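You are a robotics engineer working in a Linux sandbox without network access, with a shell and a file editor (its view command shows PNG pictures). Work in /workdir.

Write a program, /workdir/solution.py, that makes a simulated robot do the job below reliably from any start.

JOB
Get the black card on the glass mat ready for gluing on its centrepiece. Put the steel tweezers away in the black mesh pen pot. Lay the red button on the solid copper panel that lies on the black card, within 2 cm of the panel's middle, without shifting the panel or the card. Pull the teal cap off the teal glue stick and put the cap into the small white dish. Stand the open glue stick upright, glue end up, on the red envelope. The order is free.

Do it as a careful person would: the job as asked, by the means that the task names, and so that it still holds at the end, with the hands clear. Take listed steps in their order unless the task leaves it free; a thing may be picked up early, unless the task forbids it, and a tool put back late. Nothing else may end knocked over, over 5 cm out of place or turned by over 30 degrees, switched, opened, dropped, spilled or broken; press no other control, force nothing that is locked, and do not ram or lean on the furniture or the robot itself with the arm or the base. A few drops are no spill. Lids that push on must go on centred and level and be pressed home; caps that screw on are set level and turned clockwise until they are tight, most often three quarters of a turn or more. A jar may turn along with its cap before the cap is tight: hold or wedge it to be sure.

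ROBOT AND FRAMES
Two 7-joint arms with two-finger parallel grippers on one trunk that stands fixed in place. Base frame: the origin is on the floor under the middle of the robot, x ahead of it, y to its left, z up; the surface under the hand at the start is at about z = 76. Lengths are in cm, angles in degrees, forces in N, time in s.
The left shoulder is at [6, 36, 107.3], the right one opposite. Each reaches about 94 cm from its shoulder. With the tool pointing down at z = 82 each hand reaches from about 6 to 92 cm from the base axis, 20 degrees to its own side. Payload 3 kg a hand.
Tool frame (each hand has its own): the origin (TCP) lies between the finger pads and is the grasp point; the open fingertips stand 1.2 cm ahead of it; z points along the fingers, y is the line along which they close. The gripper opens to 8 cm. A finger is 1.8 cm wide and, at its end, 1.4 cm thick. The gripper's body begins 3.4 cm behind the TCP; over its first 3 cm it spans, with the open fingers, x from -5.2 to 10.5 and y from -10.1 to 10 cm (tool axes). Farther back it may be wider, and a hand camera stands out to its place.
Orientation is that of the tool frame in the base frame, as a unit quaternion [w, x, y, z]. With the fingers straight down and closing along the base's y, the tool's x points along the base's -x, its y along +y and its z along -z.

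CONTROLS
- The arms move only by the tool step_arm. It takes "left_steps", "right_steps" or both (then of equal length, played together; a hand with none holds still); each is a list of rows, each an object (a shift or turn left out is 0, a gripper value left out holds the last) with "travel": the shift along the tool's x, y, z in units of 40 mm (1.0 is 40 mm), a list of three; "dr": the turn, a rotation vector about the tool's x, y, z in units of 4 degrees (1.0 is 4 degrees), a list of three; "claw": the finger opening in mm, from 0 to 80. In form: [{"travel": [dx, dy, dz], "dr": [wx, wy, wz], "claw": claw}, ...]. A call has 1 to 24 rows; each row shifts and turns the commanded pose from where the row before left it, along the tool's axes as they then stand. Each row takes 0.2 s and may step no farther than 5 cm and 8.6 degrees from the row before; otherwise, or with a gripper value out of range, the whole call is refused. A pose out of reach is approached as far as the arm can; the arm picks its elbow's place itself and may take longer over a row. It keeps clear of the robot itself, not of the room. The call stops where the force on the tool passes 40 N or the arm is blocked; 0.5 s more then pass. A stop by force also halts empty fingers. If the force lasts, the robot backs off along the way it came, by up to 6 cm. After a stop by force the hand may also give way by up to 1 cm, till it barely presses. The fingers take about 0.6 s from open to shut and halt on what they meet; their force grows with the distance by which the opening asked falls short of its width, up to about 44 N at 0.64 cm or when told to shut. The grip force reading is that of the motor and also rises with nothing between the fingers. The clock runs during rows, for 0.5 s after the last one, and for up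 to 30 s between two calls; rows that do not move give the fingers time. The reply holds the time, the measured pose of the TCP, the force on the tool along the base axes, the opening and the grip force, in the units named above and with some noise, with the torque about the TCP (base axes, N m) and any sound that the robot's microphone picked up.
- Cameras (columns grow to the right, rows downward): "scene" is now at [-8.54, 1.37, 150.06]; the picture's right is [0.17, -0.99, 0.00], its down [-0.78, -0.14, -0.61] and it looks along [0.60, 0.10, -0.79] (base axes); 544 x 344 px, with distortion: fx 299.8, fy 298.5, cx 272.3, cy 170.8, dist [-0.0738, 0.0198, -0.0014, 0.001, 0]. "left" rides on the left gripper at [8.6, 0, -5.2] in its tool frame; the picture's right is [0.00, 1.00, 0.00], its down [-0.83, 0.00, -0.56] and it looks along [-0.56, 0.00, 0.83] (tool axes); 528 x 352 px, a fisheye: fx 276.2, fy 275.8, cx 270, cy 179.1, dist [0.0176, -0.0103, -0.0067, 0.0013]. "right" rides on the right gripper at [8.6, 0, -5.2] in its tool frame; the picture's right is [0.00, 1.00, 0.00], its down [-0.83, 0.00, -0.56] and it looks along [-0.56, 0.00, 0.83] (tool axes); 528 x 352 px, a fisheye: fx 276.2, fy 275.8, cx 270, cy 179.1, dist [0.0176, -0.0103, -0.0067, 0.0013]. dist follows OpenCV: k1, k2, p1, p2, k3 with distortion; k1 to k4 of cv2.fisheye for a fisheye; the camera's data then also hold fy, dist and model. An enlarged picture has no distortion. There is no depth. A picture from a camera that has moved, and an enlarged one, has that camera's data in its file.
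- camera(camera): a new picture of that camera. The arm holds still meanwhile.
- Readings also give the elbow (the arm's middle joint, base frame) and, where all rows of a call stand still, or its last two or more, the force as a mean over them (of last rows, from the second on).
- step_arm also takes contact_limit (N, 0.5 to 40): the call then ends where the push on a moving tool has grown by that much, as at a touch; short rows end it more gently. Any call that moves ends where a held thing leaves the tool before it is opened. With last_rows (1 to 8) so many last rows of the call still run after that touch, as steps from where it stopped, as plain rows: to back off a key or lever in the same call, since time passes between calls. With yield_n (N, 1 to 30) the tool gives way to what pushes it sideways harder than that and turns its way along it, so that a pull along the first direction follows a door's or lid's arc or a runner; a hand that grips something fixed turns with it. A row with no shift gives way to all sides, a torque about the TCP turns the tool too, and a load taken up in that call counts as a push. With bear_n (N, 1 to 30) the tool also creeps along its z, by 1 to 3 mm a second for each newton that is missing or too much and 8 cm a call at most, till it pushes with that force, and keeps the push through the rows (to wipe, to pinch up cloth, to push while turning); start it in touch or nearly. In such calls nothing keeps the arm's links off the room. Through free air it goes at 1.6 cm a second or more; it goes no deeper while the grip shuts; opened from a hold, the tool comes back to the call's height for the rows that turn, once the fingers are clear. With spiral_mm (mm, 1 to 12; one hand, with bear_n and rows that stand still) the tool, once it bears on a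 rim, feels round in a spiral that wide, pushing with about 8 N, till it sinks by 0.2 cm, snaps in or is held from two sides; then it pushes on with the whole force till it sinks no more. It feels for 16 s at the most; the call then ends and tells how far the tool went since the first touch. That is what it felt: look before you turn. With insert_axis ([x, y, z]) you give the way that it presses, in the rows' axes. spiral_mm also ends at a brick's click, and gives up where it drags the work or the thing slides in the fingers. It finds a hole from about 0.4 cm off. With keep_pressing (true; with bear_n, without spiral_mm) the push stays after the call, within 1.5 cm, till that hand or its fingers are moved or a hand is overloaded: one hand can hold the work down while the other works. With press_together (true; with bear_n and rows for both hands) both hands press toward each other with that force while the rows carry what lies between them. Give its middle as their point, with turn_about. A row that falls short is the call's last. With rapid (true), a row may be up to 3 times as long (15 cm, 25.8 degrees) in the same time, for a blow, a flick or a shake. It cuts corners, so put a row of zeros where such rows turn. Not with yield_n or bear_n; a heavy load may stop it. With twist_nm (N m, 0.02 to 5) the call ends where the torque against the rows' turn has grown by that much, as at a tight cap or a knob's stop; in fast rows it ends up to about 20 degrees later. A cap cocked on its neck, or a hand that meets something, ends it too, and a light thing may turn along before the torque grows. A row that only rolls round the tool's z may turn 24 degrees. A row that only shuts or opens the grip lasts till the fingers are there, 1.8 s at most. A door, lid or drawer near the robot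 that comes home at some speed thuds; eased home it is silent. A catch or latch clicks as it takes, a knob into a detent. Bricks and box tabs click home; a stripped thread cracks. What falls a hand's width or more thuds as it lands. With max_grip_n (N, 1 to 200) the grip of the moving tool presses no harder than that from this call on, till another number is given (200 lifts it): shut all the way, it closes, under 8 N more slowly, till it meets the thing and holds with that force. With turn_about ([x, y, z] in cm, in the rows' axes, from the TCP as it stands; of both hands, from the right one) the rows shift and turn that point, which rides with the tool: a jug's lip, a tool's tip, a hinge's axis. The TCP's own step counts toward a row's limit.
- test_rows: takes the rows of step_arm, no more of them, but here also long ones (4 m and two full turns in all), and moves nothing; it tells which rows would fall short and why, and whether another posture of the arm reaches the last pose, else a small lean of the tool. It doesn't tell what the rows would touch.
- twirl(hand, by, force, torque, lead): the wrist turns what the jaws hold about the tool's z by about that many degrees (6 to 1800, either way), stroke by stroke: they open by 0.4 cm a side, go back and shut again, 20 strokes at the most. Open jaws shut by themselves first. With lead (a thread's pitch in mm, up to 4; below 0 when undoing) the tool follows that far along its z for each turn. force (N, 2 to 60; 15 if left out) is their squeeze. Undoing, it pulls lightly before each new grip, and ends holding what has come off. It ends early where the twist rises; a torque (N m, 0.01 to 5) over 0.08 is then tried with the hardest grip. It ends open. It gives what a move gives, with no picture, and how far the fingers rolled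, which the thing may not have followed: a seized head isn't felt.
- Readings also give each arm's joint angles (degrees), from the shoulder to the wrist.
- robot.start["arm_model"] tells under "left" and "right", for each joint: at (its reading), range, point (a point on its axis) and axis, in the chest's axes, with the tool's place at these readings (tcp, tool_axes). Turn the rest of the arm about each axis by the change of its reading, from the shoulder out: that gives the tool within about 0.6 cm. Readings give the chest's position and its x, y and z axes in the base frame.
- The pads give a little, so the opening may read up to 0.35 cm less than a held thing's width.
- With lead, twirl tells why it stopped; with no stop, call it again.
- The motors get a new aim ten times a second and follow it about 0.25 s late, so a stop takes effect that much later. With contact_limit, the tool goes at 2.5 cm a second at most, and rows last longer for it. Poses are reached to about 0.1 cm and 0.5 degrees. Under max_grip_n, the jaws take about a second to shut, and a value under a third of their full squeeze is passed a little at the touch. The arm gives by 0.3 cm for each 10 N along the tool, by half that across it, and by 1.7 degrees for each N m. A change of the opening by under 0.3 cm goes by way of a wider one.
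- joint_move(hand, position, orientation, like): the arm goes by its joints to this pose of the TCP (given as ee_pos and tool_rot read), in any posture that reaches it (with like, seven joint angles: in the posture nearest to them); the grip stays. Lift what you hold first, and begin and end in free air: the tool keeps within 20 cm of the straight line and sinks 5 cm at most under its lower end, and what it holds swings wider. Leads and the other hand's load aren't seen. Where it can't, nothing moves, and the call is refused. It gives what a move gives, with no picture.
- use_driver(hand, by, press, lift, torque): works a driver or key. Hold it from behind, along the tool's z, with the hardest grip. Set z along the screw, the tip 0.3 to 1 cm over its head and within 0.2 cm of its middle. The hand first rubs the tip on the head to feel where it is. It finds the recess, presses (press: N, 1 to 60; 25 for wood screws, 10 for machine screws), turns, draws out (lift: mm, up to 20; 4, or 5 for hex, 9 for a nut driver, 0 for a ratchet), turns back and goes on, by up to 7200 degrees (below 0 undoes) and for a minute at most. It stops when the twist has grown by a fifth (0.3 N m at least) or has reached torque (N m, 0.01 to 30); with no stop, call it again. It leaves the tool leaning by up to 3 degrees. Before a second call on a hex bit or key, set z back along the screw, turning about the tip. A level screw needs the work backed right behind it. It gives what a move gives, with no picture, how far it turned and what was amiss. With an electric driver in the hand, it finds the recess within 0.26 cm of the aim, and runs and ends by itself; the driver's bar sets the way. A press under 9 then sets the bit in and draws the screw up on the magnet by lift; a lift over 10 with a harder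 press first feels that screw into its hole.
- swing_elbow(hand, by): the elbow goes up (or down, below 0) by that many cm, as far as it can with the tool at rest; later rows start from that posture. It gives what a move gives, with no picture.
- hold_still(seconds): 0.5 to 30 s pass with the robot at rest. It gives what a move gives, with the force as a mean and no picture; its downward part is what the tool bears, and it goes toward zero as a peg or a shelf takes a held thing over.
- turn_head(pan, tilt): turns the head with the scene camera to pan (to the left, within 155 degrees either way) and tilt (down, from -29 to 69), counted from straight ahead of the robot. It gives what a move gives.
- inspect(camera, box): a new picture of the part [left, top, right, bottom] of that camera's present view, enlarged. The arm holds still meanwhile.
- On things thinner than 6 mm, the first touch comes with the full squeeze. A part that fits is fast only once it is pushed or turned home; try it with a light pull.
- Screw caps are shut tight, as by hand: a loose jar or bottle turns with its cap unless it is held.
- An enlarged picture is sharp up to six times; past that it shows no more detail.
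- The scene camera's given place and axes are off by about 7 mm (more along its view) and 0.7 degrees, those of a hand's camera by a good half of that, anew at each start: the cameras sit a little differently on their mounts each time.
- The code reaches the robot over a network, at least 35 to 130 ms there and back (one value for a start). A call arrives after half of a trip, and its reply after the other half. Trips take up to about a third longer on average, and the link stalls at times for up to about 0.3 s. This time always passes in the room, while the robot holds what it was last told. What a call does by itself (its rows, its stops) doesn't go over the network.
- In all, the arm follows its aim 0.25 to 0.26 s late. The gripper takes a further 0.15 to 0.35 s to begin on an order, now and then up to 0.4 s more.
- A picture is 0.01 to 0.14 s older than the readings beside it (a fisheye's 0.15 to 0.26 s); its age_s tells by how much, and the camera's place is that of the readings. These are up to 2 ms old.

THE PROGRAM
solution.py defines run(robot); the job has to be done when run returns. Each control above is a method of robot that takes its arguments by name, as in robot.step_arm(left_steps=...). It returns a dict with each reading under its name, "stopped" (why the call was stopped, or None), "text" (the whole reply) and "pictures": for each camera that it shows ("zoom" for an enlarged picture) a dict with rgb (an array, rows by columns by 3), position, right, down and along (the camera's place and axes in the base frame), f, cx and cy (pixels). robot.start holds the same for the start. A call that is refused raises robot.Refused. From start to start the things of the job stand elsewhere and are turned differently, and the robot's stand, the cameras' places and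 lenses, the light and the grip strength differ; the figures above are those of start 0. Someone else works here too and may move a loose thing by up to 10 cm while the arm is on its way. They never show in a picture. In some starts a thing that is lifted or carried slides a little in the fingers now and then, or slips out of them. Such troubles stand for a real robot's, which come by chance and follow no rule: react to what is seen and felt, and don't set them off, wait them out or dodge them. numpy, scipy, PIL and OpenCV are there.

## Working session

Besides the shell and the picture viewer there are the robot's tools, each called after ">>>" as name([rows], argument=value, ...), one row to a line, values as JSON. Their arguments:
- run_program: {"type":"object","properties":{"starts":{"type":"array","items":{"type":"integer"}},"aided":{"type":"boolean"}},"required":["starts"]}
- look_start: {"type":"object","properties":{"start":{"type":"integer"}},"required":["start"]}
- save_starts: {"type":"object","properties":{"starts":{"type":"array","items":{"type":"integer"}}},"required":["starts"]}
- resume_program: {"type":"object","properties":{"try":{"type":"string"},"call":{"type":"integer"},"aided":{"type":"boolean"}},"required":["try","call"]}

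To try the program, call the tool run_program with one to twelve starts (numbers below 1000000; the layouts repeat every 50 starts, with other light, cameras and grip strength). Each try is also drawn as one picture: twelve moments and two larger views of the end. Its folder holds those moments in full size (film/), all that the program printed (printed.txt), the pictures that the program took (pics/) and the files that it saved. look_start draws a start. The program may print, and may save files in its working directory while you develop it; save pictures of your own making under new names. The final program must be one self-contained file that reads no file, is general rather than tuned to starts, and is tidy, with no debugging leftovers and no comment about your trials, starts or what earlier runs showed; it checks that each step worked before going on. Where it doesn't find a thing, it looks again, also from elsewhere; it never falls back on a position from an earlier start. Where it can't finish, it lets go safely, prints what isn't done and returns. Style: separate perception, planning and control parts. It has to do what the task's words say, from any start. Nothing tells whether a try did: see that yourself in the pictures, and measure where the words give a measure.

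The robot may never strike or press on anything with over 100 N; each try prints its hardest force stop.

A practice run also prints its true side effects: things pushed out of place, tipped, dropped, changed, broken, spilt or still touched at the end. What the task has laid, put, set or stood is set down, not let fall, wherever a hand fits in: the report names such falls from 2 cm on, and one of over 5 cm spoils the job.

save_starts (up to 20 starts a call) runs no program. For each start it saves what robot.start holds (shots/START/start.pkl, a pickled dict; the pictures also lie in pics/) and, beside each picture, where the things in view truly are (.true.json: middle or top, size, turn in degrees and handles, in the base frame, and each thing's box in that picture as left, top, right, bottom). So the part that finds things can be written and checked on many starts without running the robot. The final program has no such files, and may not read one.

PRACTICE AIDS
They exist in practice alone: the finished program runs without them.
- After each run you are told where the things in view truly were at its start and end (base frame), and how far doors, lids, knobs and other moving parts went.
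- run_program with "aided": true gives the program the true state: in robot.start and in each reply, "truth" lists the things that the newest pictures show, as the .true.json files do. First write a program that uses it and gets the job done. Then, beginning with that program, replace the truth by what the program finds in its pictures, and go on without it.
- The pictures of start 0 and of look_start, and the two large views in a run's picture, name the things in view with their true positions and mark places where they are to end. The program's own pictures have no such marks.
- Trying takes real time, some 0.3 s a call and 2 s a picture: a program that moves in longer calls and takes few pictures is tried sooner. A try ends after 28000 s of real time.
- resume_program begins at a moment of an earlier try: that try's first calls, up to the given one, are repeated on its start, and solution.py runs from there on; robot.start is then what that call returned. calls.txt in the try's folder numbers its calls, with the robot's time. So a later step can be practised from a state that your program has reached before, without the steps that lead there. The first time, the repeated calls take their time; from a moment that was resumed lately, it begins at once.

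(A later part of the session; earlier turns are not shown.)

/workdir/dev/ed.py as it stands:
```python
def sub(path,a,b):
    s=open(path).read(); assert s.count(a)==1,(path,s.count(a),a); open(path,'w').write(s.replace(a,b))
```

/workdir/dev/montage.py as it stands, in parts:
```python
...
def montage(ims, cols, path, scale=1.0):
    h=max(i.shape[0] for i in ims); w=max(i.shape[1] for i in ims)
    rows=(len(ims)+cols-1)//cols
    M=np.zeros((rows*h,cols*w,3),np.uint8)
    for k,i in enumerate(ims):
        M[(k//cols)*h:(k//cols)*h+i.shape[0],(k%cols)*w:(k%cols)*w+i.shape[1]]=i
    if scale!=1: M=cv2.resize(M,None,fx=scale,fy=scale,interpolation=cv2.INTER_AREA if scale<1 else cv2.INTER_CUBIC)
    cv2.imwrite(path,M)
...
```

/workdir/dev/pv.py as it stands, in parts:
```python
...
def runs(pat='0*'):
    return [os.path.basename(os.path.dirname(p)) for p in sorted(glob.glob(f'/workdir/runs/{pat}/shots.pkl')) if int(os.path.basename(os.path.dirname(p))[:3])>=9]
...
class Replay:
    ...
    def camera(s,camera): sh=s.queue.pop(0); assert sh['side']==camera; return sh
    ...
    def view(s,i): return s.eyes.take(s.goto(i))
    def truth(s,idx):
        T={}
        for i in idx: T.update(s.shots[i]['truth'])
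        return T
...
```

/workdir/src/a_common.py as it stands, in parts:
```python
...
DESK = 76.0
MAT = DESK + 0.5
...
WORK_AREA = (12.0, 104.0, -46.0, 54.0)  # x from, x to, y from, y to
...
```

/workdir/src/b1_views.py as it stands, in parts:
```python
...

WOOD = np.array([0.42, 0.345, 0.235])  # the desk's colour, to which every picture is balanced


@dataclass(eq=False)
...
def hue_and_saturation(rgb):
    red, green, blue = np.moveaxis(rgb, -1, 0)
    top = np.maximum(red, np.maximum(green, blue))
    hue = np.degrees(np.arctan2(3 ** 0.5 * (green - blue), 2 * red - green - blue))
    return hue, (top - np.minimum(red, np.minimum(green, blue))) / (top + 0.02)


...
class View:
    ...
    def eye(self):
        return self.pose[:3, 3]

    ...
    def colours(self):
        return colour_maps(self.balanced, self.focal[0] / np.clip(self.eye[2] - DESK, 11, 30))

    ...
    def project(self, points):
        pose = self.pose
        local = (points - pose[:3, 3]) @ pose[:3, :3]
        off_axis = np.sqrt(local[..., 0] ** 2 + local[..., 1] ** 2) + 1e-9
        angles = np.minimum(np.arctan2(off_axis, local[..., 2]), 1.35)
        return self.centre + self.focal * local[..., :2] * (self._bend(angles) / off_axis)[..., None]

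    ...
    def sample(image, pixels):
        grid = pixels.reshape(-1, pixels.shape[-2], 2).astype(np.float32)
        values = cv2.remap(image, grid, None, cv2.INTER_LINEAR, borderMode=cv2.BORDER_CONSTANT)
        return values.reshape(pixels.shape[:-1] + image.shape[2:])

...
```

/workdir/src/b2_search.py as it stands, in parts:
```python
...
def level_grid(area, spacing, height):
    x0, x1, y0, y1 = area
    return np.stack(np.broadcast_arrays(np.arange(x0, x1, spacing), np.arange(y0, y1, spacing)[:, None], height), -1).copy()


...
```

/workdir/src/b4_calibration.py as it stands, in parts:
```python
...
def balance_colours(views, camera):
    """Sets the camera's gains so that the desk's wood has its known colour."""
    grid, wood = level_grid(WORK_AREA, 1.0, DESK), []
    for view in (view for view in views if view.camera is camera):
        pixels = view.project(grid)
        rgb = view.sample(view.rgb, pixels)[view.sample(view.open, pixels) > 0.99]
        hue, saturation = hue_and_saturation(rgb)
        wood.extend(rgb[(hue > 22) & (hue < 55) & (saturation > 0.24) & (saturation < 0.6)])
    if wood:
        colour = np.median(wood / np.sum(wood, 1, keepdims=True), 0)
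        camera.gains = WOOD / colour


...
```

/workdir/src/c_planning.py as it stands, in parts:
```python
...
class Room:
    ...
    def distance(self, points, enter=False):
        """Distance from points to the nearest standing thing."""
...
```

```bash
cd /workdir; cat src/c_planning.py src/d_control.py
```

```text
# ======================================================================================
# Planning
# ======================================================================================

HAND_POINTS = np.vstack([box_points(low, high, 2.0) for low, high in HAND_BOXES])
HAND_BALLS = np.array([[0, y, -7.5, 4.2] for y in (-7.5, -3.7, 0, 3.7, 7.5)]
                      + [[0, 0, -1.5, 3.2], [9, 0, -6.8, 2.0], [-4, 0, -6.5, 2.6]])
HEADROOM, HEADROOM_FROM = 131.0, 52.0  # desk lamps hang over the far part of the desk
TRAVEL_HEIGHT = 99.0
OVER_ALL = DESK + PEN_LENGTH  # higher than anything that may have been moved into the way
POINTING_DOWN = frame((0, 0, 0), -Z, -X)


class ArmModel:
    """Kinematics and bulk of one arm. Postures come in stacks of shape (n, 7)."""

    EASY = np.array([15.0, 5.0, 10.0, 120.0, 0.0, 65.0, -45.0])
    STIFFNESS = np.array([0.5, 0.6, 1.0, 0.1, 0.25, 0.4, 0.08])
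    LIMIT_MARGIN, LEAST_ELBOW_BEND = 5.0, 36.0

    def __init__(self, model, chest):
        self.zero = np.array(model['at'], float)
        limits = np.array(model['range'], float)
        self.low, self.high = limits[:, 0] + self.LIMIT_MARGIN, limits[:, 1] - self.LIMIT_MARGIN
        self.low[3] = self.LEAST_ELBOW_BEND
        self.points = np.array(model['point'], float) + chest
        self.axes = unit(model['axis'])
        self.cross = np.array([np.cross(np.eye(3), axis) for axis in self.axes])
        tool_axes = np.array(model['tool_axes'], float)
        self.tool = frame(np.array(model['tcp']) + chest, tool_axes[2], tool_axes[0])
        self.shoulder = self.points[0]
        self.sign = np.sign(self.shoulder[1])
        self.ball_links, self.ball_points, self.ball_radii = self._bulk()
        self.parked = self.solve((shift((36, 54 * self.sign, TRAVEL_HEIGHT + 1)) @ POINTING_DOWN)[None])[0][0]

    def _bulk(self):
        """Balls that cover the arm from the upper arm to the wrist, and the link of each."""
        shoulder, elbow, wrist = self.points[1], self.points[3], self.points[5]
        forearm = self.axes[4] * np.sign(self.axes[4] @ (wrist - elbow))
        inward = self.axes[5] * -np.sign(self.axes[5][1]) * self.sign
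        balls = [(2, shoulder + (elbow - shoulder) * share, 7.0) for share in (0.35, 0.65)]
        balls += [(3, elbow + self.axes[3] * offset, 7.0) for offset in (-5, 5)]
        balls += [(4, wrist - forearm * back, 6.3) for back in (34, 28, 22)]
        balls += [(4, wrist - forearm * back + inward * offset, 5.2)
                  for back, offset in ((18, 4.5), (12, 7), (6, 8), (0, 8), (0, 4))]
        balls += [(5, wrist, 5.6)]
        balls += [(6, carry(self.tool, np.array([[0, 0, z]]))[0], 4.7) for z in (-14, -17.5, -21, -24.5)]
        return tuple(np.array(column) for column in zip(*balls))

    def links(self, postures):
        angles = np.radians(postures - self.zero)[..., None, None]
        rotations = np.eye(3) + np.sin(angles) * self.cross + (1 - np.cos(angles)) * (self.cross @ self.cross)
        links = np.zeros(postures.shape + (4, 4))
        links[..., :3, :3] = rotations
        links[..., :3, 3] = self.points - (rotations @ self.points[..., None])[..., 0]
        links[..., 3, 3] = 1
        for joint in range(1, 7):
            links[:, joint] = links[:, joint - 1] @ links[:, joint]
        return links

    def poses(self, postures):
        return self.links(postures)[:, 6] @ self.tool

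    def balls(self, postures):
        links = self.links(postures)[:, self.ball_links]
        return (links[..., :3, :3] @ self.ball_points[..., None])[..., 0] + links[..., :3, 3]

    def all_balls(self, posture):
        """Arm and hand in one posture, as rows of x, y, z, radius."""
        hand = carry(self.poses(posture[None])[0], HAND_BALLS[:, :3])
        return np.c_[np.vstack([self.balls(posture[None])[0], hand]), np.r_[self.ball_radii, HAND_BALLS[:, 3]]]

    def strain(self, postures):
        """How awkward postures are: far from the easy one, or near a joint's limit."""
        room = np.minimum(postures - self.low, self.high - postures)
        return (self.STIFFNESS * ((postures - self.EASY) / 90) ** 2 + np.maximum(0, 1 - room / 15) ** 2).sum(-1)

    def converge(self, postures, goals, rounds, relax=0.0):
        """Least joint motion toward the goal poses, as the arm's own control does it.

        With relax, the spare freedom is used to ease the posture. Returns the postures and
        which of them reach their goal.
        """
        for step in range(rounds + 1):
            links = self.links(postures)
            tools = links[:, 6] @ self.tool
            swing = Rotation.from_matrix(goals[:, :3, :3] @ np.swapaxes(tools[:, :3, :3], 1, 2)).as_rotvec()
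            error = np.c_[(goals[:, :3, 3] - tools[:, :3, 3]) / 100, swing]
            if step == rounds:
                return postures, np.abs(error * [4, 4, 4, 1, 1, 1]).max(1) < 0.004
            axes = (links[..., :3, :3] @ self.axes[..., None])[..., 0]
            points = (links[..., :3, :3] @ self.points[..., None])[..., 0] + links[..., :3, 3]
            jacobian_t = np.concatenate([np.cross(axes, tools[:, None, :3, 3] - points) / 100, axes], 2)
            jacobian = np.swapaxes(jacobian_t, 1, 2)
            ease = np.zeros_like(postures)
            if relax and step < rounds - 4:
                pushed = np.maximum(0, self.low + 15 - postures) - np.maximum(0, postures - self.high + 15)
                ease = np.radians(relax * (self.STIFFNESS * (self.EASY - postures) + 3 * pushed))
            wanted = error[..., None] - jacobian @ ease[..., None]
            change = np.degrees(ease + (jacobian_t @ np.linalg.solve(jacobian @ jacobian_t + 1e-4 * np.eye(6), wanted))[..., 0])
            change *= np.minimum(1, 25 / np.maximum(np.abs(change).max(1, keepdims=True), 1e-9))
            postures = np.clip(postures + change, self.low, self.high)

    def solve(self, goals):
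        """The easiest posture for each goal pose, and its strain (infinite if out of reach)."""
        seeds = np.array([[20, 15, 10, 115, roll, 60, twist] for roll in (-90, 0, 90) for twist in (-150, -45, 60)], float)
        postures, reached = self.converge(np.tile(seeds, (len(goals), 1)), np.repeat(goals, len(seeds), 0), 32, relax=0.3)
        strain = np.where(reached, self.strain(postures), np.inf).reshape(len(goals), -1)
        best = strain.argmin(1)
        rows = np.arange(len(goals))
        return postures.reshape(len(goals), -1, 7)[rows, best], strain[rows, best]

    def follow(self, postures, paths):
        """Postures along paths of poses (n, k, 4, 4), and which paths can be followed."""
        steps, followed = [], np.ones(len(postures), bool)
        for k in range(paths.shape[1]):
            postures, reached = self.converge(postures, paths[:, k], 3)
            followed &= reached
            steps.append(postures)
        return np.stack(steps, 1), followed


def path_through(poses, counts):
    """Straight ways through poses, each cut into so many pieces; the first pose is included."""
    legs = [between(a, b, np.arange(1, n + 1) / n) for a, b, n in zip(poses, poses[1:], counts)]
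    return np.concatenate([poses[0][None]] + legs)


def piece_counts(poses, length=2.0, angle=8.0):
    return [int(max(1, *np.ceil(np.divide(apart(a, b), (length, angle))))) for a, b in zip(poses, poses[1:])]


def distance_to_vessel(points, vessel, hollow):
    """Distance from points to the pot or the dish as a solid, or to its wall alone; below 0 within."""
    radius, height = (POT_RADIUS, POT_HEIGHT) if vessel.name == 'pot' else (DISH_RADIUS, DISH_HEIGHT)
    radii, heights = level_distance(points, vessel.at), points[..., 2] - vessel.at[2]
    out, above = radii - radius, heights - height
    solid = np.hypot(np.maximum(out, 0), np.maximum(above, 0)) + np.minimum(np.maximum(out, above), 0)
    if not hollow:
        return solid
    if vessel.name == 'pot':
        return np.maximum(solid, -out - 0.5)
    return np.maximum(solid, 0.8 * (heights - DISH_FLOOR) - 0.6 * (radii - DISH_FLOOR_RADIUS))


class Room:
    """What one arm has to keep clear of. Slack is the clearance left beyond the needed margin."""

    HAND_MARGIN, FINGER_MARGIN, ARM_MARGIN = 0.7, 0.3, 2.0

    def __init__(self, things, model, gap, load=None, other=None, other_hand=True, into=None):
        """load: the held thing in the tool frame; other: the other arm's balls; into: a vessel to be entered."""
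        self.model, self.things, self.other, self.into = model, things, other, into
        self.other_hand = other_hand
        fingers = np.vstack([box_points(low, high, 1.5) for low, high in finger_boxes(gap)])
        self.tips = np.c_[fingers, np.zeros(len(fingers))]
        if load is not None:
            balls = load.balls()
            radii = balls[:, 3] * (0.3 if into == 'pot' else 1.0)  # in the pot, the tweezers may brush pens and wall
            self.tips = np.vstack([self.tips, np.c_[carry(load.pose, balls[:, :3]), radii]])

    def distance(self, points, enter=False):
        """Distance from points to the nearest standing thing."""
        nearest = np.full(points.shape[:-1], 50.0)
        for thing in self.things:
            if thing.name in ('pot', 'dish'):
                nearest = np.minimum(nearest, distance_to_vessel(points, thing, enter and thing.name == self.into))
                for foot, top in thing.pens:
                    nearest = np.minimum(nearest, distance_to_rod(points, foot, top) - PEN_RADIUS - 0.15)
            elif thing.name in ('stick', 'cap', 'tweezers', 'button'):
                balls = thing.balls()
                ends = carry(thing.pose, balls[[0, len(balls) // 2 if thing.name == 'button' else -1], :3])
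                nearest = np.minimum(nearest, distance_to_rod(points, *ends) - balls[:, 3].max() - 0.2)
        return nearest

    def hand_slack(self, poses):
        """Slack of the hand and its load to things, and of the hand's body to the desk."""
        body, tips = carry(poses, HAND_POINTS), carry(poses, self.tips[:, :3])
        to_things = np.minimum(self.distance(body).min(-1) - self.HAND_MARGIN,
                               (self.distance(tips, enter=True) - self.tips[:, 3]).min(-1) - self.FINGER_MARGIN)
        return to_things, body[..., 2].min(-1) - MAT - 0.3

    def lowest(self, poses):
        tips = (carry(poses, self.tips[:, :3])[..., 2] - self.tips[:, 3]).min(-1)
        return np.minimum(tips, carry(poses, HAND_POINTS)[..., 2].min(-1))

    def arm_slack(self, postures):
        """Slack of the arm to things, desk, lamps, the trunk and the other arm."""
        model = self.model
        arm, radii = model.balls(postures), model.ball_radii
        hand = carry(model.poses(postures), HAND_BALLS[:, :3])
        slack = np.minimum(self.distance(arm), arm[..., 2] - MAT) - radii - self.ARM_MARGIN
        to_lamps = np.hypot(np.maximum(0, HEADROOM - arm[..., 2]), np.maximum(0, HEADROOM_FROM - arm[..., 0]))
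        slack = np.minimum(slack, to_lamps - radii).min(1)
        outer = model.ball_links >= 5
        far, far_radii = np.concatenate([arm[:, outer], hand], 1), np.r_[radii[outer], HAND_BALLS[:, 3]]
        slack = np.minimum(slack, (far[..., 0] - far_radii).min(1) - model.shoulder[0])
        for base in (model.shoulder, model.shoulder * [1, -1, 1]):
            slack = np.minimum(slack, (distance_to_rod(far, base - 35 * Z, base + 4 * Z) - far_radii).min(1) - 11.0)
        if self.other is not None:
            mine, mine_radii = np.concatenate([arm, hand], 1), np.r_[radii, HAND_BALLS[:, 3]]
            gaps = np.linalg.norm(mine[:, :, None] - self.other[:, :3], axis=-1) - mine_radii[:, None] - self.other[:, 3]
            if not self.other_hand:
                gaps[:, len(radii):, len(radii):] = 50.0
            slack = np.minimum(slack, gaps.min((1, 2)) - 1.0)
        return slack

    def slack(self, postures):
        return np.minimum(np.minimum(*self.hand_slack(self.model.poses(postures))), self.arm_slack(postures))


@dataclass
class Reach:
    """Straight ways through tool poses; the last pose is where the work is done."""
    poses: list
    cost: float = 0.0
    tag: object = None
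    postures: np.ndarray = None  # along the ways, once rated


def rate(reaches, room):
    """Those reaches that the arm can do clear of everything, cheapest first."""
    if not reaches:
        return []
    model = room.model
    counts = piece_counts(reaches[0].poses, 2.5)
    paths = np.array([path_through(reach.poses, counts) for reach in reaches])
    to_things, to_desk = (np.array(part) for part in zip(*(np.min(room.hand_slack(path), 1) for path in paths)))
    costs = np.array([reach.cost for reach in reaches]) + 0.5 * np.maximum(0, 2.5 - to_things) ** 2
    index = np.flatnonzero((to_things >= 0) & (to_desk >= 0))
    index = index[np.argsort(costs[index], kind='stable')][:240]
    if not len(index):
        return []
    ends, strain = model.solve(paths[index, -1])
    postures, followed = model.follow(ends, paths[index, ::-1])
    postures = postures[:, ::-1]
    slack = room.arm_slack(postures.reshape(-1, 7)).reshape(len(index), -1).min(1)
    costs = costs[index] + np.maximum(strain, model.strain(postures[:, 0])) + 0.1 * np.maximum(0, 3 - slack) ** 2
    good = np.flatnonzero(followed & (slack >= 0) & np.isfinite(costs))
    return [replace(reaches[index[i]], cost=costs[i], postures=postures[i]) for i in good[np.argsort(costs[good])]]


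def way_is_clear(room, postures, spare, floor):
    """Whether a way keeps its distance; near its ends, as much as they have is enough."""
    poses = room.model.poses(postures)
    to_things, to_desk = room.hand_slack(poses)
    travelled = np.r_[0, np.cumsum(np.linalg.norm(np.diff(poses[:, :3, 3], axis=0), axis=1))]
    for slack, wanted, slope in ((to_things, spare, 0.05 * spare), (to_desk, 0.0, 0.1),
                                 (room.arm_slack(postures), 0.0, 0.1), (room.lowest(poses), floor, 0.3)):
        near_start = slack[0] - 0.25 + slope * travelled
        near_end = slack[-1] - 0.25 + slope * (travelled[-1] - travelled)
        if (slack < np.minimum(wanted, np.minimum(near_start, near_end))).any():
            return False
    return True


def plan_retreat(room, posture, start, length):
    """The pose to go to from start to get about so far away from the desk: up, back along the fingers, or both."""
    ways = length * np.array([(0, 1), (0.57, 0.57), (1.3, 0.15), (0, 0.43), (0.57, 0.07)])
    goals = [lifted(backed(start, back), rise) for back, rise in ways]
    paths = np.array([path_through([start, goal], [6]) for goal in goals])
    postures, followed = room.model.follow(np.tile(posture, (len(goals), 1)), paths)
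    slack = np.array([room.slack(way[1:]).min() for way in postures])
    return goals[np.argmax(np.where(followed, np.minimum(slack, 1.5), -50) - 0.05 * np.arange(len(goals)))]


def plan_glide(room, posture, goal):
    """Poses to go straight through to a goal, as low as the things on the desk allow, or None."""
    start = room.model.poses(posture[None])[0]
    for rise in (0, 3, 6, 9, 13):
        level = max(start[2, 3], goal[2, 3]) + rise
        vias = [shift(Z * (level - pose[2, 3])) @ pose for pose in (start, goal)]
        for poses in ([start, goal],) * (rise == 0) + ([start] + vias + [goal],):
            postures, followed = room.model.follow(posture[None], path_through(poses, piece_counts(poses))[None])
            if followed[0] and way_is_clear(room, postures[0], 1.5, MAT + 1.5):
                return poses[1:], postures[0, -1]
    return None


def plan_swing(room, start, goal):
    """Postures to go through by the joints from one posture to another, or None."""
    model = room.model

    def height(posture):
        return model.poses(posture[None])[0, 2, 3]

    def adjusted(posture, floor, level=None, pull=0.0):
        """With the hand at that level, but over the floor, and pulled in toward the shoulder."""
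        pose = model.poses(posture[None])[0]
        rise = max(floor - room.lowest(pose), 0.0 if level is None else level - pose[2, 3])
        rise = min(rise, max(0.0 if level is None else -99.0, TRAVEL_HEIGHT + 3 - pose[2, 3]))
        inward = unit((model.shoulder - pose[:3, 3]) * [1, 1, 0])
        for extra in (0, 4, 8):
            moved, reached = model.converge(posture[None], (shift(Z * rise + inward * (pull + extra)) @ pose)[None], 8)
            if reached[0]:
                return moved[0]
        return posture

    def routes(least):
        yield [start, goal]
        for pull, floor, count in itertools.product((0, 12, -10), (least + 2, DESK + 22), (1, 3)):
            up, over = adjusted(start, floor), adjusted(goal, floor)
            vias = [adjusted(up + (over - up) * share, floor, height(up) + (height(over) - height(up)) * share, pull)
                    for share in np.arange(1, count + 1) / (count + 1)]
            yield [start, up] + vias + [over, goal]

    for spare, floor in ((2.0, OVER_ALL), (2.0, DESK + 7), (0.7, DESK + 4)):
        for route in routes(floor):
            legs = [np.linspace(a, b, int(np.abs(b - a).max() / 3) + 2) for a, b in zip(route, route[1:])]
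            if way_is_clear(room, np.concatenate(legs), spare, floor):
                return [b for a, b in zip(route, route[1:]) if np.abs(b - a).max() > 0.5]
    return None


# ======================================================================================
# Control
# ======================================================================================

def read_pose(readings, side):
    w, x, y, z = readings[side + '_tool_rot']
    pose = shift(readings[side + '_ee_pos'])
    pose[:3, :3] = Rotation.from_quat([x, y, z, w]).as_matrix()
    return pose


class Arm:
    """One arm with its gripper. Both arms share one dict of the latest readings."""

    MAX_ROWS, ROW_LENGTH, ROW_ANGLE = 24, 4.0, 4.0

    def __init__(self, robot, side, readings):
        self.robot, self.side, self.readings = robot, side, readings
        self.model = ArmModel(robot.start['arm_model'][side], np.array(readings['chest position']))
        self.aim = self.pose  # the commanded pose, from which rows count
        self.load = None      # the held thing, with its pose in the tool frame
        self.width = 0.0      # the opening when it was gripped
        self.heard = ''       # the sounds during this arm's moves

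    @property
    def pose(self):
        return read_pose(self.readings, self.side)

    @property
    def posture(self):
        return np.array(self.readings[self.side + '_joint angles'], float)

    @property
    def gap(self):
        return self.readings[self.side + '_finger_gap']

    @property
    def gripping(self):
        return self.gap > 0.4 * self.width

    def _note(self, reply):
        self.readings.update(reply)
        self.heard += str(reply.get('heard', ''))
        if reply['stopped'] or apart(self.pose, self.aim)[0] > 0.8:
            self.aim = self.pose
        self.check_load()
        return reply['stopped']

    def _step(self, rows, **options):
        return self._note(self.robot.step_arm(**{self.side + '_steps': rows}, **options))

    def check_load(self):
        if self.load is not None and not self.gripping:
            lost, self.load = self.held(), None
            raise Slip(lost)

    def _run(self, goals, step, **options):
        """Goes straight through the goals; returns why it stopped early, or None."""
        poses = [self.aim] + list(goals)
        path = path_through(poses, piece_counts(poses, step, min(7.0, 3.0 * step)))
        for first in range(0, len(path) - 1, self.MAX_ROWS):
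            part = path[first:first + self.MAX_ROWS + 1]
            moves = inverse(part[:-1]) @ part[1:]
            turns = Rotation.from_matrix(moves[:, :3, :3]).as_rotvec(degrees=True)
            rows = [{'travel': (move[:3, 3] / self.ROW_LENGTH).tolist(), 'dr': (swing / self.ROW_ANGLE).tolist()}
                    for move, swing in zip(moves, turns)]
            self.aim = part[-1]
            stopped = self._step(rows, **options)
            if stopped:
                return stopped
        return None

    def move(self, *goals, step=2.5):
        """Through free air."""
        stopped = self._run(goals, step)
        distance, angle = apart(self.pose, goals[-1])
        if stopped or distance > 1.0 or angle > 5.0:
            raise Setback(f'the {self.side} hand did not get there ({stopped})')

    def creep(self, goal, limit=4.0, step=0.5):
        """Slowly; returns whether a touch ended the move."""
        return bool(self._run([goal], step, contact_limit=limit))

    def feel_down(self, depth):
        """Sinks by up to depth; returns whether it met something."""
        return self.creep(shift(-depth * Z) @ self.aim, limit=2.0, step=0.1)

    def swing(self, posture):
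        """By the joints, in pieces short enough to keep to the planned way. Returns whether the robot agreed."""
        start = self.posture
        pieces = int(np.ceil((np.abs(posture - start) / [60, 45, 60, 45, 75, 60, 170]).max()))
        for target in np.linspace(start, posture, max(pieces, 1) + 1)[1:]:
            pose = self.model.poses(target[None])[0]
            x, y, z, w = Rotation.from_matrix(pose[:3, :3]).as_quat().tolist()
            try:
                reply = self.robot.joint_move(hand=self.side, position=pose[:3, 3].tolist(),
                                              orientation=[w, x, y, z], like=target.tolist())
            except self.robot.Refused:
                return False
            self.aim = pose
            if self._note(reply):
                raise Setback(f'the {self.side} arm was stopped ({reply["stopped"]})')
        return True

    def open(self, gap):
        self.load = None
        if abs(self.gap - gap) > 0.25:
            self._step([{'claw': 10.0 * gap}])

    def grip(self, thing, least, most):
        """Shuts on a thing whose width should lie in this range; returns whether it does."""
        self._step([{'claw': 0.0}])
        if not least < self.gap < most:
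            return False
        self.width = self.gap
        self.load = replace(thing, pose=inverse(self.pose) @ thing.pose)
        self.load.pose[1, 3] -= carry(self.load.pose, thing.balls()[:, :3])[:, 1].mean()  # the fingers centre it
        return True

    def held(self):
        """The held thing, in the base frame."""
        return replace(self.load, pose=self.pose @ self.load.pose)
```

```bash
cd /workdir; for r in runs/01[6-8]* runs/023*; do echo -n "$(basename $r): "; grep "locate steel" $r/calls.log | tail -1 | cut -c24- ; done 2>/dev/null; for s in 112 162; do grep -n "tweezers" runs/023_start$s/printed.txt; done
```

```text
016_start15: 0 [54.09 -4.6  76.78] 0.38 / 0.60
016_start16: 0 [56.73 -8.82 76.78] 0.40 / 0.60
016_start17: 0 [78.56 27.43 76.78] 0.39 / 0.60
017_start56: 0 [58.89  0.38 76.78] 0.37 / 0.60
017_start57: 0 [53.96 -9.45 76.78] 0.41 / 0.60
017_start58: 0 [63.91 26.85 76.78] 0.39 / 0.60
017_start59: 0 [53.88  0.47 76.78] 0.40 / 0.60
017_start60: 0 [91.59 28.93 76.78] 0.41 / 0.60
017_start61: 0 [76.69 -4.44 76.78] 0.34 / 0.60
017_start63: 0 [53.99  0.46 76.78] 0.40 / 0.60
017_start64: 0 [ 86.53 -12.14  76.78] 0.85 / 0.60
017_start68: 0 [54.11  0.47 76.78] 0.36 / 0.60
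017_start69: 0 [54.02  0.51 76.78] 0.40 / 0.60
018_start64: 0 [68.98 -4.49 76.78] 0.35 / 0.60
018_start70: 0 [75.15  1.38 76.78] 0.34 / 0.60
018_start72: 0 [76.56 -0.36 76.78] 0.33 / 0.60
018_start73: 0 [54.09  0.51 76.78] 0.37 / 0.60
018_start74: 0 [56.83  5.18 76.78] 0.34 / 0.60
018_start75: 0 [ 76.29 -13.39  76.78] 0.32 / 0.60
018_start76: 0 [81.08 -2.36 76.78] 0.34 / 0.60
018_start77: 0 [54.51 -9.29 76.78] 0.36 / 0.60
018_start78: 0 [63.96 41.81 76.78] 0.42 / 0.60
018_start79: 0 [53.93  0.42 76.78] 0.37 / 0.60
023_start100: 0 [59.49 13.77 76.78] 0.39 / 0.60
023_start104: 0 [58.68 -4.5  76.78] 0.36 / 0.60
023_start112: 0 [55.89  3.71 76.78] 0.42 / 0.60
023_start114: 0 [93.55 30.8  76.78] 0.40 / 0.60
023_start162: 0 [54.53 -4.36 76.78] 0.39 / 0.60
3:[53] holding the tweezers
4:[80] set the tweezers down
10:[148] done: the tweezers in the pen pot
3:[53] holding the tweezers
5:[86] set the tweezers down
11:[154] done: the tweezers in the pen pot
```

```bash
cd /workdir; cat > dev/t42.py <<'E'
from pv import *
ims=[]
for run,k in (('023_start114',3),('018_start64',3),('017_start60',3),('016_start17',3)):
    R=Replay(run); v=R.view(R.first[k]); T=R.truth(R.first); t=[x for n,x in T.items() if 'tweez' in n][0]
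    c=np.array(t['centre']); g=level_grid((c[0]-8,c[0]+8,c[1]-8,c[1]+8),0.05,76.8); p=v.project(g)
    rgb=v.sample(v.balanced,p); st=v.sample(v.colours['steel'],p)
    print(run,v.camera.gains.round(2),v.eye.round(1))
    ims+= [np.clip(rgb[...,::-1]*170,0,255).astype(np.uint8), cv2.cvtColor((st*255).astype(np.uint8),cv2.COLOR_GRAY2BGR)]
montage(ims,4,'view/a.png',1.0)
E
dev/py dev/t42.py
```

```text
023_start114 [1.06 0.98 0.92] [ 62.7  -7.9 103.8]
018_start64 [1.02 1.02 0.94] [ 62.2  -8.3 104.4]
017_start60 [1.04 1.01 0.92] [ 62.1  -8.1 104.2]
016_start17 [1.   1.02 0.97] [ 62.3  -7.7 103.9]
```

View /workdir/view/a.png

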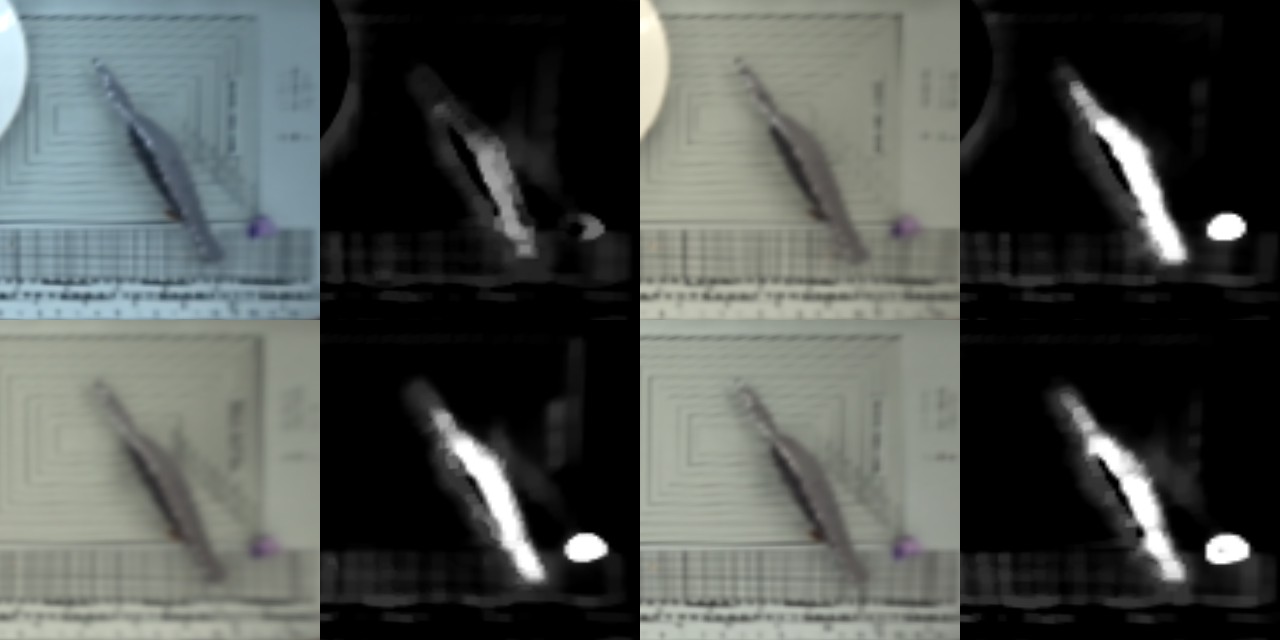

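```bash
cd /workdir; cat > dev/t43.py <<'E'
from pv import *
for run in sys.argv[1:]:
    R=Replay(run); m=R.eyes.mat[:3,3]
    print(run,{k:R.eyes.cameras[a].gains.round(2) for k,a in R.arms.items()})
    for i in R.first[:7]:
        v=R.view(i)
        out=[]
        for area,z in (((m[0]-44,m[0]-21,m[1]-40,m[1]+35),DESK),((m[0]-17,m[0]+17,m[1]-29,m[1]+29),MAT)):
            g=level_grid(area,0.7,z); p=v.project(g); ok=(v.sample(v.open,p)>0.99)&(v.distance(g)<45)
            if ok.sum()>50:
                c=v.sample(v.balanced,p)[ok]; c=np.median(c/c.sum(1,keepdims=True),0); out.append(c.round(3))
            else: out.append(None)
        print('  ',R.shots[i]['side'],v.eye.round(0),out)
E
dev/py dev/t43.py 023_start114 018_start64 023_start112 023_start100
```

```text
023_start114 {'left': array([1.04, 1.01, 0.92]), 'right': array([1.06, 0.98, 0.92])}
   left [ 44.  22. 105.] [array([0.42, 0.34, 0.23], dtype=float32), array([0.35, 0.34, 0.31], dtype=float32)]
   left [ 27.  22. 105.] [array([0.43, 0.34, 0.23], dtype=float32), None]
   left [ 55.  22. 105.] [array([0.42, 0.34, 0.23], dtype=float32), None]
   right [ 63.  -8. 104.] [array([0.29, 0.34, 0.36], dtype=float32), array([0.3 , 0.34, 0.36], dtype=float32)]
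   right [ 45.  -8. 104.] [array([0.37, 0.35, 0.28], dtype=float32), array([0.29, 0.34, 0.37], dtype=float32)]
   right [ 28.  -8. 104.] [array([0.37, 0.35, 0.28], dtype=float32), None]
   right [ 54.  -8. 104.] [array([0.37, 0.35, 0.28], dtype=float32), None]
018_start64 {'left': array([1.03, 1.02, 0.92]), 'right': array([1.02, 1.02, 0.94])}
   left [ 44.  22. 104.] [array([0.42, 0.34, 0.23], dtype=float32), array([0.35, 0.34, 0.31], dtype=float32)]
   left [ 27.  22. 104.] [array([0.42, 0.34, 0.23], dtype=float32), None]
   left [ 55.  22. 104.] [array([0.42, 0.34, 0.24], dtype=float32), None]
   right [ 62.  -8. 104.] [None, array([0.34, 0.34, 0.31], dtype=float32)]
   right [ 44.  -8. 104.] [array([0.42, 0.34, 0.23], dtype=float32), array([0.34, 0.34, 0.31], dtype=float32)]
   right [ 27.  -8. 104.] [array([0.42, 0.34, 0.23], dtype=float32), None]
   right [ 55.  -8. 104.] [array([0.42, 0.34, 0.24], dtype=float32), None]
023_start112 {'left': array([1.  , 1.03, 0.97]), 'right': array([0.98, 1.03, 1.  ])}
   left [ 44.  22. 105.] [array([0.43, 0.34, 0.23], dtype=float32), array([0.34, 0.34, 0.32], dtype=float32)]
   left [ 27.  22. 105.] [array([0.42, 0.34, 0.23], dtype=float32), array([0.34, 0.34, 0.32], dtype=float32)]
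   left [ 55.  22. 105.] [array([0.42, 0.34, 0.24], dtype=float32), array([0.34, 0.34, 0.32], dtype=float32)]
   right [ 63.  -8. 103.] [None, array([0.34, 0.34, 0.32], dtype=float32)]
   right [ 45.  -8. 103.] [array([0.43, 0.34, 0.23], dtype=float32), array([0.34, 0.34, 0.32], dtype=float32)]
   right [ 28.  -8. 103.] [array([0.43, 0.34, 0.23], dtype=float32), array([0.34, 0.34, 0.31], dtype=float32)]
   right [ 54.  -8. 103.] [array([0.42, 0.34, 0.23], dtype=float32), array([0.34, 0.34, 0.32], dtype=float32)]
023_start100 {'left': array([1.05, 1.02, 0.91]), 'right': array([1.04, 1.02, 0.91])}
   left [ 44.  22. 104.] [array([0.42, 0.34, 0.23], dtype=float32), array([0.34, 0.34, 0.31], dtype=float32)]
   left [ 27.  22. 104.] [array([0.42, 0.34, 0.23], dtype=float32), array([0.34, 0.34, 0.31], dtype=float32)]
   left [ 55.  22. 104.] [array([0.42, 0.34, 0.23], dtype=float32), array([0.34, 0.34, 0.31], dtype=float32)]
   right [ 63.  -8. 105.] [None, array([0.34, 0.34, 0.32], dtype=float32)]
   right [ 45.  -8. 105.] [array([0.42, 0.34, 0.24], dtype=float32), array([0.34, 0.34, 0.31], dtype=float32)]
   right [ 28.  -8. 105.] [array([0.42, 0.34, 0.23], dtype=float32), array([0.34, 0.34, 0.31], dtype=float32)]
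   right [ 54.  -8. 104.] [array([0.42, 0.34, 0.24], dtype=float32), array([0.35, 0.34, 0.31], dtype=float32)]
```

```bash
cd /workdir; cat > /tmp/e.py <<'E'
import sys; sys.path.insert(0,'dev')
from ed import sub
sub('src/b4_calibration.py','''    """Sets the camera's gains so that the desk's wood has its known colour."""
    grid, wood = level_grid(WORK_AREA, 1.0, DESK), []
    for view in (view for view in views if view.camera is camera):
        pixels = view.project(grid)
        rgb = view.sample(view.rgb, pixels)[view.sample(view.open, pixels) > 0.99]
        hue, saturation = hue_and_saturation(rgb)
        wood.extend(rgb[(hue > 22) & (hue < 55) & (saturation > 0.24) & (saturation < 0.6)])
    if wood:
        colour = np.median(wood / np.sum(wood, 1, keepdims=True), 0)
        camera.gains = WOOD / colour
''','''    """Sets the camera's gains so that the commonest colour in front of the mat comes out as the desk's wood."""
    grid, samples = level_grid(MOSTLY_WOOD, 0.5, DESK), []
    for view in (view for view in views if view.camera is camera):
        pixels = view.project(grid)
        samples.extend(view.sample(view.rgb, pixels)[view.sample(view.open, pixels) > 0.99] + 1)
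    if samples:
        colours = samples / np.sum(samples, 1, keepdims=True)
        typical = np.median(colours, 0)
        for share in (60, 45):
            distances = np.linalg.norm(colours - typical, axis=1)
            typical = np.median(colours[distances <= np.percentile(distances, share)], 0)
        camera.gains = WOOD / typical
''')
sub('src/b1_views.py','''WOOD = np.array([0.42, 0.345, 0.235])  # the desk's colour, to which every picture is balanced
''','''WOOD = np.array([0.42, 0.345, 0.235])   # the desk's colour, to which every picture is balanced
MOSTLY_WOOD = (32.0, 46.0, -40.0, 50.0)  # the strip between the desk's edge and the mat
''')
E
python3 /tmp/e.py; cat > dev/t44.py <<'E'
from pv import *
for run in runs():
    R=Replay(run)
    if not R.first: continue
    vs=[R.view(i) for i in R.first[:7]]; out=[]
    for k,a in R.arms.items():
        c=R.eyes.cameras[a]; old=c.gains.copy(); balance_colours(vs,c); out+=[c.gains.round(2),(c.gains/old).round(3)]
    print(run,*out)
E
dev/py dev/t44.py; ls shots | tr '\n' ' '; cat dev/shots.py
```

```text
009_start0 [1.02 1.01 0.95] [0.99 1.   1.02] [1.   1.03 0.96] [0.99 1.   1.01]
009_start1 [1.01 1.03 0.93] [0.99 1.   1.01] [1.03 1.02 0.93] [0.99 1.   1.01]
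009_start2 [1.   1.01 0.99] [1. 1. 1.] [0.98 1.03 1.  ] [0.99 1.   1.01]
009_start3 [1.02 1.02 0.93] [0.99 1.   1.01] [1.05 1.01 0.91] [0.99 1.   1.02]
010_start10 [0.99 1.03 0.97] [1. 1. 1.] [1.02 1.02 0.94] [1. 1. 1.]
010_start12 [1.02 1.03 0.93] [1. 1. 1.] [1.02 1.02 0.93] [0.99 1.   1.01]
010_start14 [1.05 1.01 0.91] [1.01 1.   0.99] [1.09 1.   0.87] [1.   1.   0.99]
010_start18 [1.04 1.02 0.92] [1.   1.   0.99] [1.01 1.02 0.95] [1. 1. 1.]
010_start21 [1.09 1.01 0.86] [1.01 1.   0.99] [1.02 1.03 0.93] [1. 1. 1.]
010_start24 [1.03 1.02 0.92] [0.99 1.   1.01] [1.04 1.01 0.92] [0.99 1.   1.01]
010_start28 [1.   1.02 0.96] [0.99 1.   1.01] [1.02 1.01 0.94] [0.99 1.   1.01]
010_start4 [1.03 1.02 0.93] [1. 1. 1.] [1.02 1.01 0.95] [0.99 1.   1.02]
011_start12 [1.02 1.03 0.92] [1.   1.   0.99] [1.02 1.03 0.94] [0.99 1.   1.02]
011_start21 [1.09 1.01 0.86] [1.01 1.   0.99] [1.02 1.03 0.93] [1. 1. 1.]
012_start0 [1.02 1.01 0.95] [0.99 1.   1.02] [1.   1.03 0.95] [0.99 1.   1.01]
012_start1 [1.01 1.03 0.94] [0.99 1.   1.02] [1.02 1.02 0.94] [0.99 1.   1.02]
012_start2 [1.   1.01 0.99] [1. 1. 1.] [0.98 1.03 1.  ] [0.99 1.   1.01]
012_start3 [1.04 1.02 0.91] [1.01 1.   0.99] [1.05 1.01 0.91] [0.99 1.   1.02]
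012_start4 [1.04 1.01 0.92] [1. 1. 1.] [1.02 1.01 0.95] [0.99 1.   1.02]
012_start5 [1.02 1.01 0.95] [1.   1.   1.01] [0.99 1.02 0.99] [0.99 1.   1.01]
013_start6 [1.02 1.03 0.93] [1. 1. 1.] [1.03 1.03 0.93] [0.99 1.   1.01]
013_start7 [1.02 1.03 0.93] [1. 1. 1.] [1.03 1.02 0.92] [0.99 1.   1.  ]
013_start8 [1.02 1.02 0.94] [1. 1. 1.] [1.01 1.02 0.95] [0.99 1.   1.01]
014_start11 [1.08 1.02 0.86] [1.   1.   0.99] [1.   1.03 0.96] [0.99 1.   1.  ]
014_start13 [1.03 1.02 0.94] [0.99 1.   1.01] [1.02 1.02 0.94] [0.99 1.   1.01]
014_start9 [0.99 1.03 0.97] [1. 1. 1.] [1.02 1.01 0.95] [1.   1.   1.01]
016_start15 [1.03 1.02 0.92] [1. 1. 1.] [1.04 1.01 0.92] [0.99 1.   1.01]
016_start16 [1.04 1.02 0.92] [1. 1. 1.] [1.03 1.02 0.92] [1. 1. 1.]
016_start17 [1.03 1.01 0.93] [1.   1.   1.01] [1.   1.01 0.98] [1.   1.   1.01]
017_start56 [1.02 1.03 0.92] [1. 1. 1.] [1.02 1.02 0.93] [0.99 1.   1.01]
017_start57 [1.03 1.02 0.93] [1.   1.   0.99] [1.03 1.02 0.93] [0.99 1.   1.01]
017_start58 [0.98 1.03 0.99] [1. 1. 1.] [1.   1.02 0.97] [0.99 1.   1.01]
017_start59 [1.03 1.02 0.92] [1.   1.   0.99] [1.1  0.99 0.86] [1. 1. 1.]
017_start60 [1.03 1.01 0.93] [1. 1. 1.] [1.04 1.01 0.92] [1. 1. 1.]
017_start61 [1.03 1.02 0.93] [1. 1. 1.] [1.01 1.03 0.94] [0.99 1.   1.01]
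017_start63 [1.04 1.01 0.92] [0.99 1.   1.01] [0.98 1.03 0.98] [0.99 1.   1.01]
017_start64 [1.04 1.02 0.92] [1. 1. 1.] [1.02 1.01 0.94] [1. 1. 1.]
017_start68 [1.   1.02 0.96] [1. 1. 1.] [1.03 1.01 0.93] [0.99 1.   1.  ]
017_start69 [1.07 1.02 0.88] [1. 1. 1.] [1.05 1.02 0.9 ] [0.99 1.   1.01]
018_start64 [1.04 1.02 0.92] [1. 1. 1.] [1.02 1.01 0.94] [1. 1. 1.]
018_start70 [0.99 1.02 0.98] [0.99 1.   1.01] [1.01 1.02 0.95] [0.99 1.   1.01]
018_start72 [0.99 1.02 0.98] [0.99 1.   1.01] [0.97 1.04 1.  ] [0.99 1.   1.01]
018_start73 [1.04 1.04 0.88] [1.   1.   1.01] [1.03 1.04 0.9 ] [0.99 1.   1.01]
018_start74 [1.02 1.03 0.93] [0.99 1.   1.02] [1.06 1.02 0.88] [0.99 1.   1.  ]
018_start75 [1.02 1.04 0.92] [1.   1.   0.99] [1.02 1.02 0.94] [0.99 1.   1.  ]
018_start76 [1.04 1.01 0.92] [0.99 1.   1.01] [0.99 1.03 0.98] [0.99 1.   1.01]
018_start77 [1.03 1.03 0.91] [1.01 1.   0.99] [1.05 1.02 0.9 ] [0.99 1.   1.  ]
018_start78 [0.97 1.03 1.01] [0.99 1.   1.01] [1.   1.02 0.96] [0.99 1.   1.01]
018_start79 [1.02 1.03 0.93] [1. 1. 1.] [1.05 1.02 0.9 ] [1. 1. 1.]
023_start100 [1.04 1.02 0.92] [0.99 1.   1.02] [1.03 1.03 0.92] [0.99 1.   1.01]
023_start104 [1.09 1.01 0.87] [1. 1. 1.] [1.01 1.04 0.93] [1. 1. 1.]
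023_start112 [0.99 1.03 0.98] [0.99 1.   1.01] [0.97 1.03 1.01] [0.99 1.   1.02]
023_start114 [1.05 1.01 0.91] [1. 1. 1.] [1.23 0.97 0.77] [1.16 0.99 0.84]
023_start162 [1.03 1.03 0.92] [1. 1. 1.] [1.02 1.03 0.93] [1. 1. 1.]
0 1 10 11 12 13 14 15 16 17 18 19 2 20 21 22 23 24 25 26 27 28 29 3 4 5 6 7 8 9 import pickle,cv2,numpy as np,glob
def load(run):
    d=pickle.load(open(glob.glob(f'/workdir/runs/{run}/shots.pkl')[0],'rb'))
    for sh in d['shots']:
        for p in sh['pictures'].values(): p['rgb']=cv2.imdecode(p['rgb'],1)
        sh['pic']=next(iter(sh['pictures'].values())); sh['side']=sh['kw'].get('camera')
    return d
```

>>> save_starts(starts=[200,201,202,203,204,205,206,207,208,209,210,211,212,213,214,215,216,217,218,219])

```text
shots/200: start.pkl, pics/000_scene.true.json, pics/000_right.true.json, pics/000_left.true.json
shots/201: start.pkl, pics/000_scene.true.json, pics/000_right.true.json, pics/000_left.true.json
shots/202: start.pkl, pics/000_scene.true.json, pics/000_right.true.json, pics/000_left.true.json
shots/203: start.pkl, pics/000_scene.true.json, pics/000_right.true.json, pics/000_left.true.json
shots/204: start.pkl, pics/000_scene.true.json, pics/000_right.true.json, pics/000_left.true.json
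shots/205: start.pkl, pics/000_scene.true.json, pics/000_right.true.json, pics/000_left.true.json
shots/206: start.pkl, pics/000_scene.true.json, pics/000_right.true.json, pics/000_left.true.json
shots/207: start.pkl, pics/000_scene.true.json, pics/000_right.true.json, pics/000_left.true.json
shots/208: start.pkl, pics/000_scene.true.json, pics/000_right.true.json, pics/000_left.true.json
shots/209: start.pkl, pics/000_scene.true.json, pics/000_right.true.json, pics/000_left.true.json
shots/210: start.pkl, pics/000_scene.true.json, pics/000_right.true.json, pics/000_left.true.json
shots/211: start.pkl, pics/000_scene.true.json, pics/000_right.true.json, pics/000_left.true.json
shots/212: start.pkl, pics/000_scene.true.json, pics/000_right.true.json, pics/000_left.true.json
shots/213: start.pkl, pics/000_scene.true.json, pics/000_right.true.json, pics/000_left.true.json
shots/214: start.pkl, pics/000_scene.true.json, pics/000_right.true.json, pics/000_left.true.json
shots/215: start.pkl, pics/000_scene.true.json, pics/000_right.true.json, pics/000_left.true.json
shots/216: start.pkl, pics/000_scene.true.json, pics/000_right.true.json, pics/000_left.true.json
shots/217: start.pkl, pics/000_scene.true.json, pics/000_right.true.json, pics/000_left.true.json
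shots/218: start.pkl, pics/000_scene.true.json, pics/000_right.true.json, pics/000_left.true.json
shots/219: start.pkl, pics/000_scene.true.json, pics/000_right.true.json, pics/000_left.true.json
```

```bash
cd /workdir; ls shots/200 shots/200/pics; du -sh shots/200; df -h . | tail -1
```

```text
shots/200:
pics
start.pkl

shots/200/pics:
000_left.json
000_left.png
000_left.true.json
000_right.json
000_right.png
000_right.true.json
000_scene.json
000_scene.png
000_scene.true.json
2.4M	shots/200
/dev/vda        252G  3.1G   79G   4% /
```

>>> save_starts(starts=[220,221,222,223,224,225,226,227,228,229,250,251,252,253,254,255,256,257,258,259])

```text
shots/220: start.pkl, pics/000_scene.true.json, pics/000_right.true.json, pics/000_left.true.json
shots/221: start.pkl, pics/000_scene.true.json, pics/000_right.true.json, pics/000_left.true.json
shots/222: start.pkl, pics/000_scene.true.json, pics/000_right.true.json, pics/000_left.true.json
shots/223: start.pkl, pics/000_scene.true.json, pics/000_right.true.json, pics/000_left.true.json
shots/224: start.pkl, pics/000_scene.true.json, pics/000_right.true.json, pics/000_left.true.json
shots/225: start.pkl, pics/000_scene.true.json, pics/000_right.true.json, pics/000_left.true.json
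shots/226: start.pkl, pics/000_scene.true.json, pics/000_right.true.json, pics/000_left.true.json
shots/227: start.pkl, pics/000_scene.true.json, pics/000_right.true.json, pics/000_left.true.json
shots/228: start.pkl, pics/000_scene.true.json, pics/000_right.true.json, pics/000_left.true.json
shots/229: start.pkl, pics/000_scene.true.json, pics/000_right.true.json, pics/000_left.true.json
shots/250: start.pkl, pics/000_scene.true.json, pics/000_right.true.json, pics/000_left.true.json
shots/251: start.pkl, pics/000_scene.true.json, pics/000_right.true.json, pics/000_left.true.json
shots/252: start.pkl, pics/000_scene.true.json, pics/000_right.true.json, pics/000_left.true.json
shots/253: start.pkl, pics/000_scene.true.json, pics/000_right.true.json, pics/000_left.true.json
shots/254: start.pkl, pics/000_scene.true.json, pics/000_right.true.json, pics/000_left.true.json
shots/255: start.pkl, pics/000_scene.true.json, pics/000_right.true.json, pics/000_left.true.json
shots/256: start.pkl, pics/000_scene.true.json, pics/000_right.true.json, pics/000_left.true.json
shots/257: start.pkl, pics/000_scene.true.json, pics/000_right.true.json, pics/000_left.true.json
shots/258: start.pkl, pics/000_scene.true.json, pics/000_right.true.json, pics/000_left.true.json
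shots/259: start.pkl, pics/000_scene.true.json, pics/000_right.true.json, pics/000_left.true.json
```

>>> save_starts(starts=[260,261,262,263,264,265,266,267,268,269,270,271,272,273,274,275,276,277,278,279])

```text
shots/260: start.pkl, pics/000_scene.true.json, pics/000_right.true.json, pics/000_left.true.json
shots/261: start.pkl, pics/000_scene.true.json, pics/000_right.true.json, pics/000_left.true.json
shots/262: start.pkl, pics/000_scene.true.json, pics/000_right.true.json, pics/000_left.true.json
shots/263: start.pkl, pics/000_scene.true.json, pics/000_right.true.json, pics/000_left.true.json
shots/264: start.pkl, pics/000_scene.true.json, pics/000_right.true.json, pics/000_left.true.json
shots/265: start.pkl, pics/000_scene.true.json, pics/000_right.true.json, pics/000_left.true.json
shots/266: start.pkl, pics/000_scene.true.json, pics/000_right.true.json, pics/000_left.true.json
shots/267: start.pkl, pics/000_scene.true.json, pics/000_right.true.json, pics/000_left.true.json
shots/268: start.pkl, pics/000_scene.true.json, pics/000_right.true.json, pics/000_left.true.json
shots/269: start.pkl, pics/000_scene.true.json, pics/000_right.true.json, pics/000_left.true.json
shots/270: start.pkl, pics/000_scene.true.json, pics/000_right.true.json, pics/000_left.true.json
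shots/271: start.pkl, pics/000_scene.true.json, pics/000_right.true.json, pics/000_left.true.json
shots/272: start.pkl, pics/000_scene.true.json, pics/000_right.true.json, pics/000_left.true.json
shots/273: start.pkl, pics/000_scene.true.json, pics/000_right.true.json, pics/000_left.true.json
shots/274: start.pkl, pics/000_scene.true.json, pics/000_right.true.json, pics/000_left.true.json
shots/275: start.pkl, pics/000_scene.true.json, pics/000_right.true.json, pics/000_left.true.json
shots/276: start.pkl, pics/000_scene.true.json, pics/000_right.true.json, pics/000_left.true.json
shots/277: start.pkl, pics/000_scene.true.json, pics/000_right.true.json, pics/000_left.true.json
shots/278: start.pkl, pics/000_scene.true.json, pics/000_right.true.json, pics/000_left.true.json
shots/279: start.pkl, pics/000_scene.true.json, pics/000_right.true.json, pics/000_left.true.json
```

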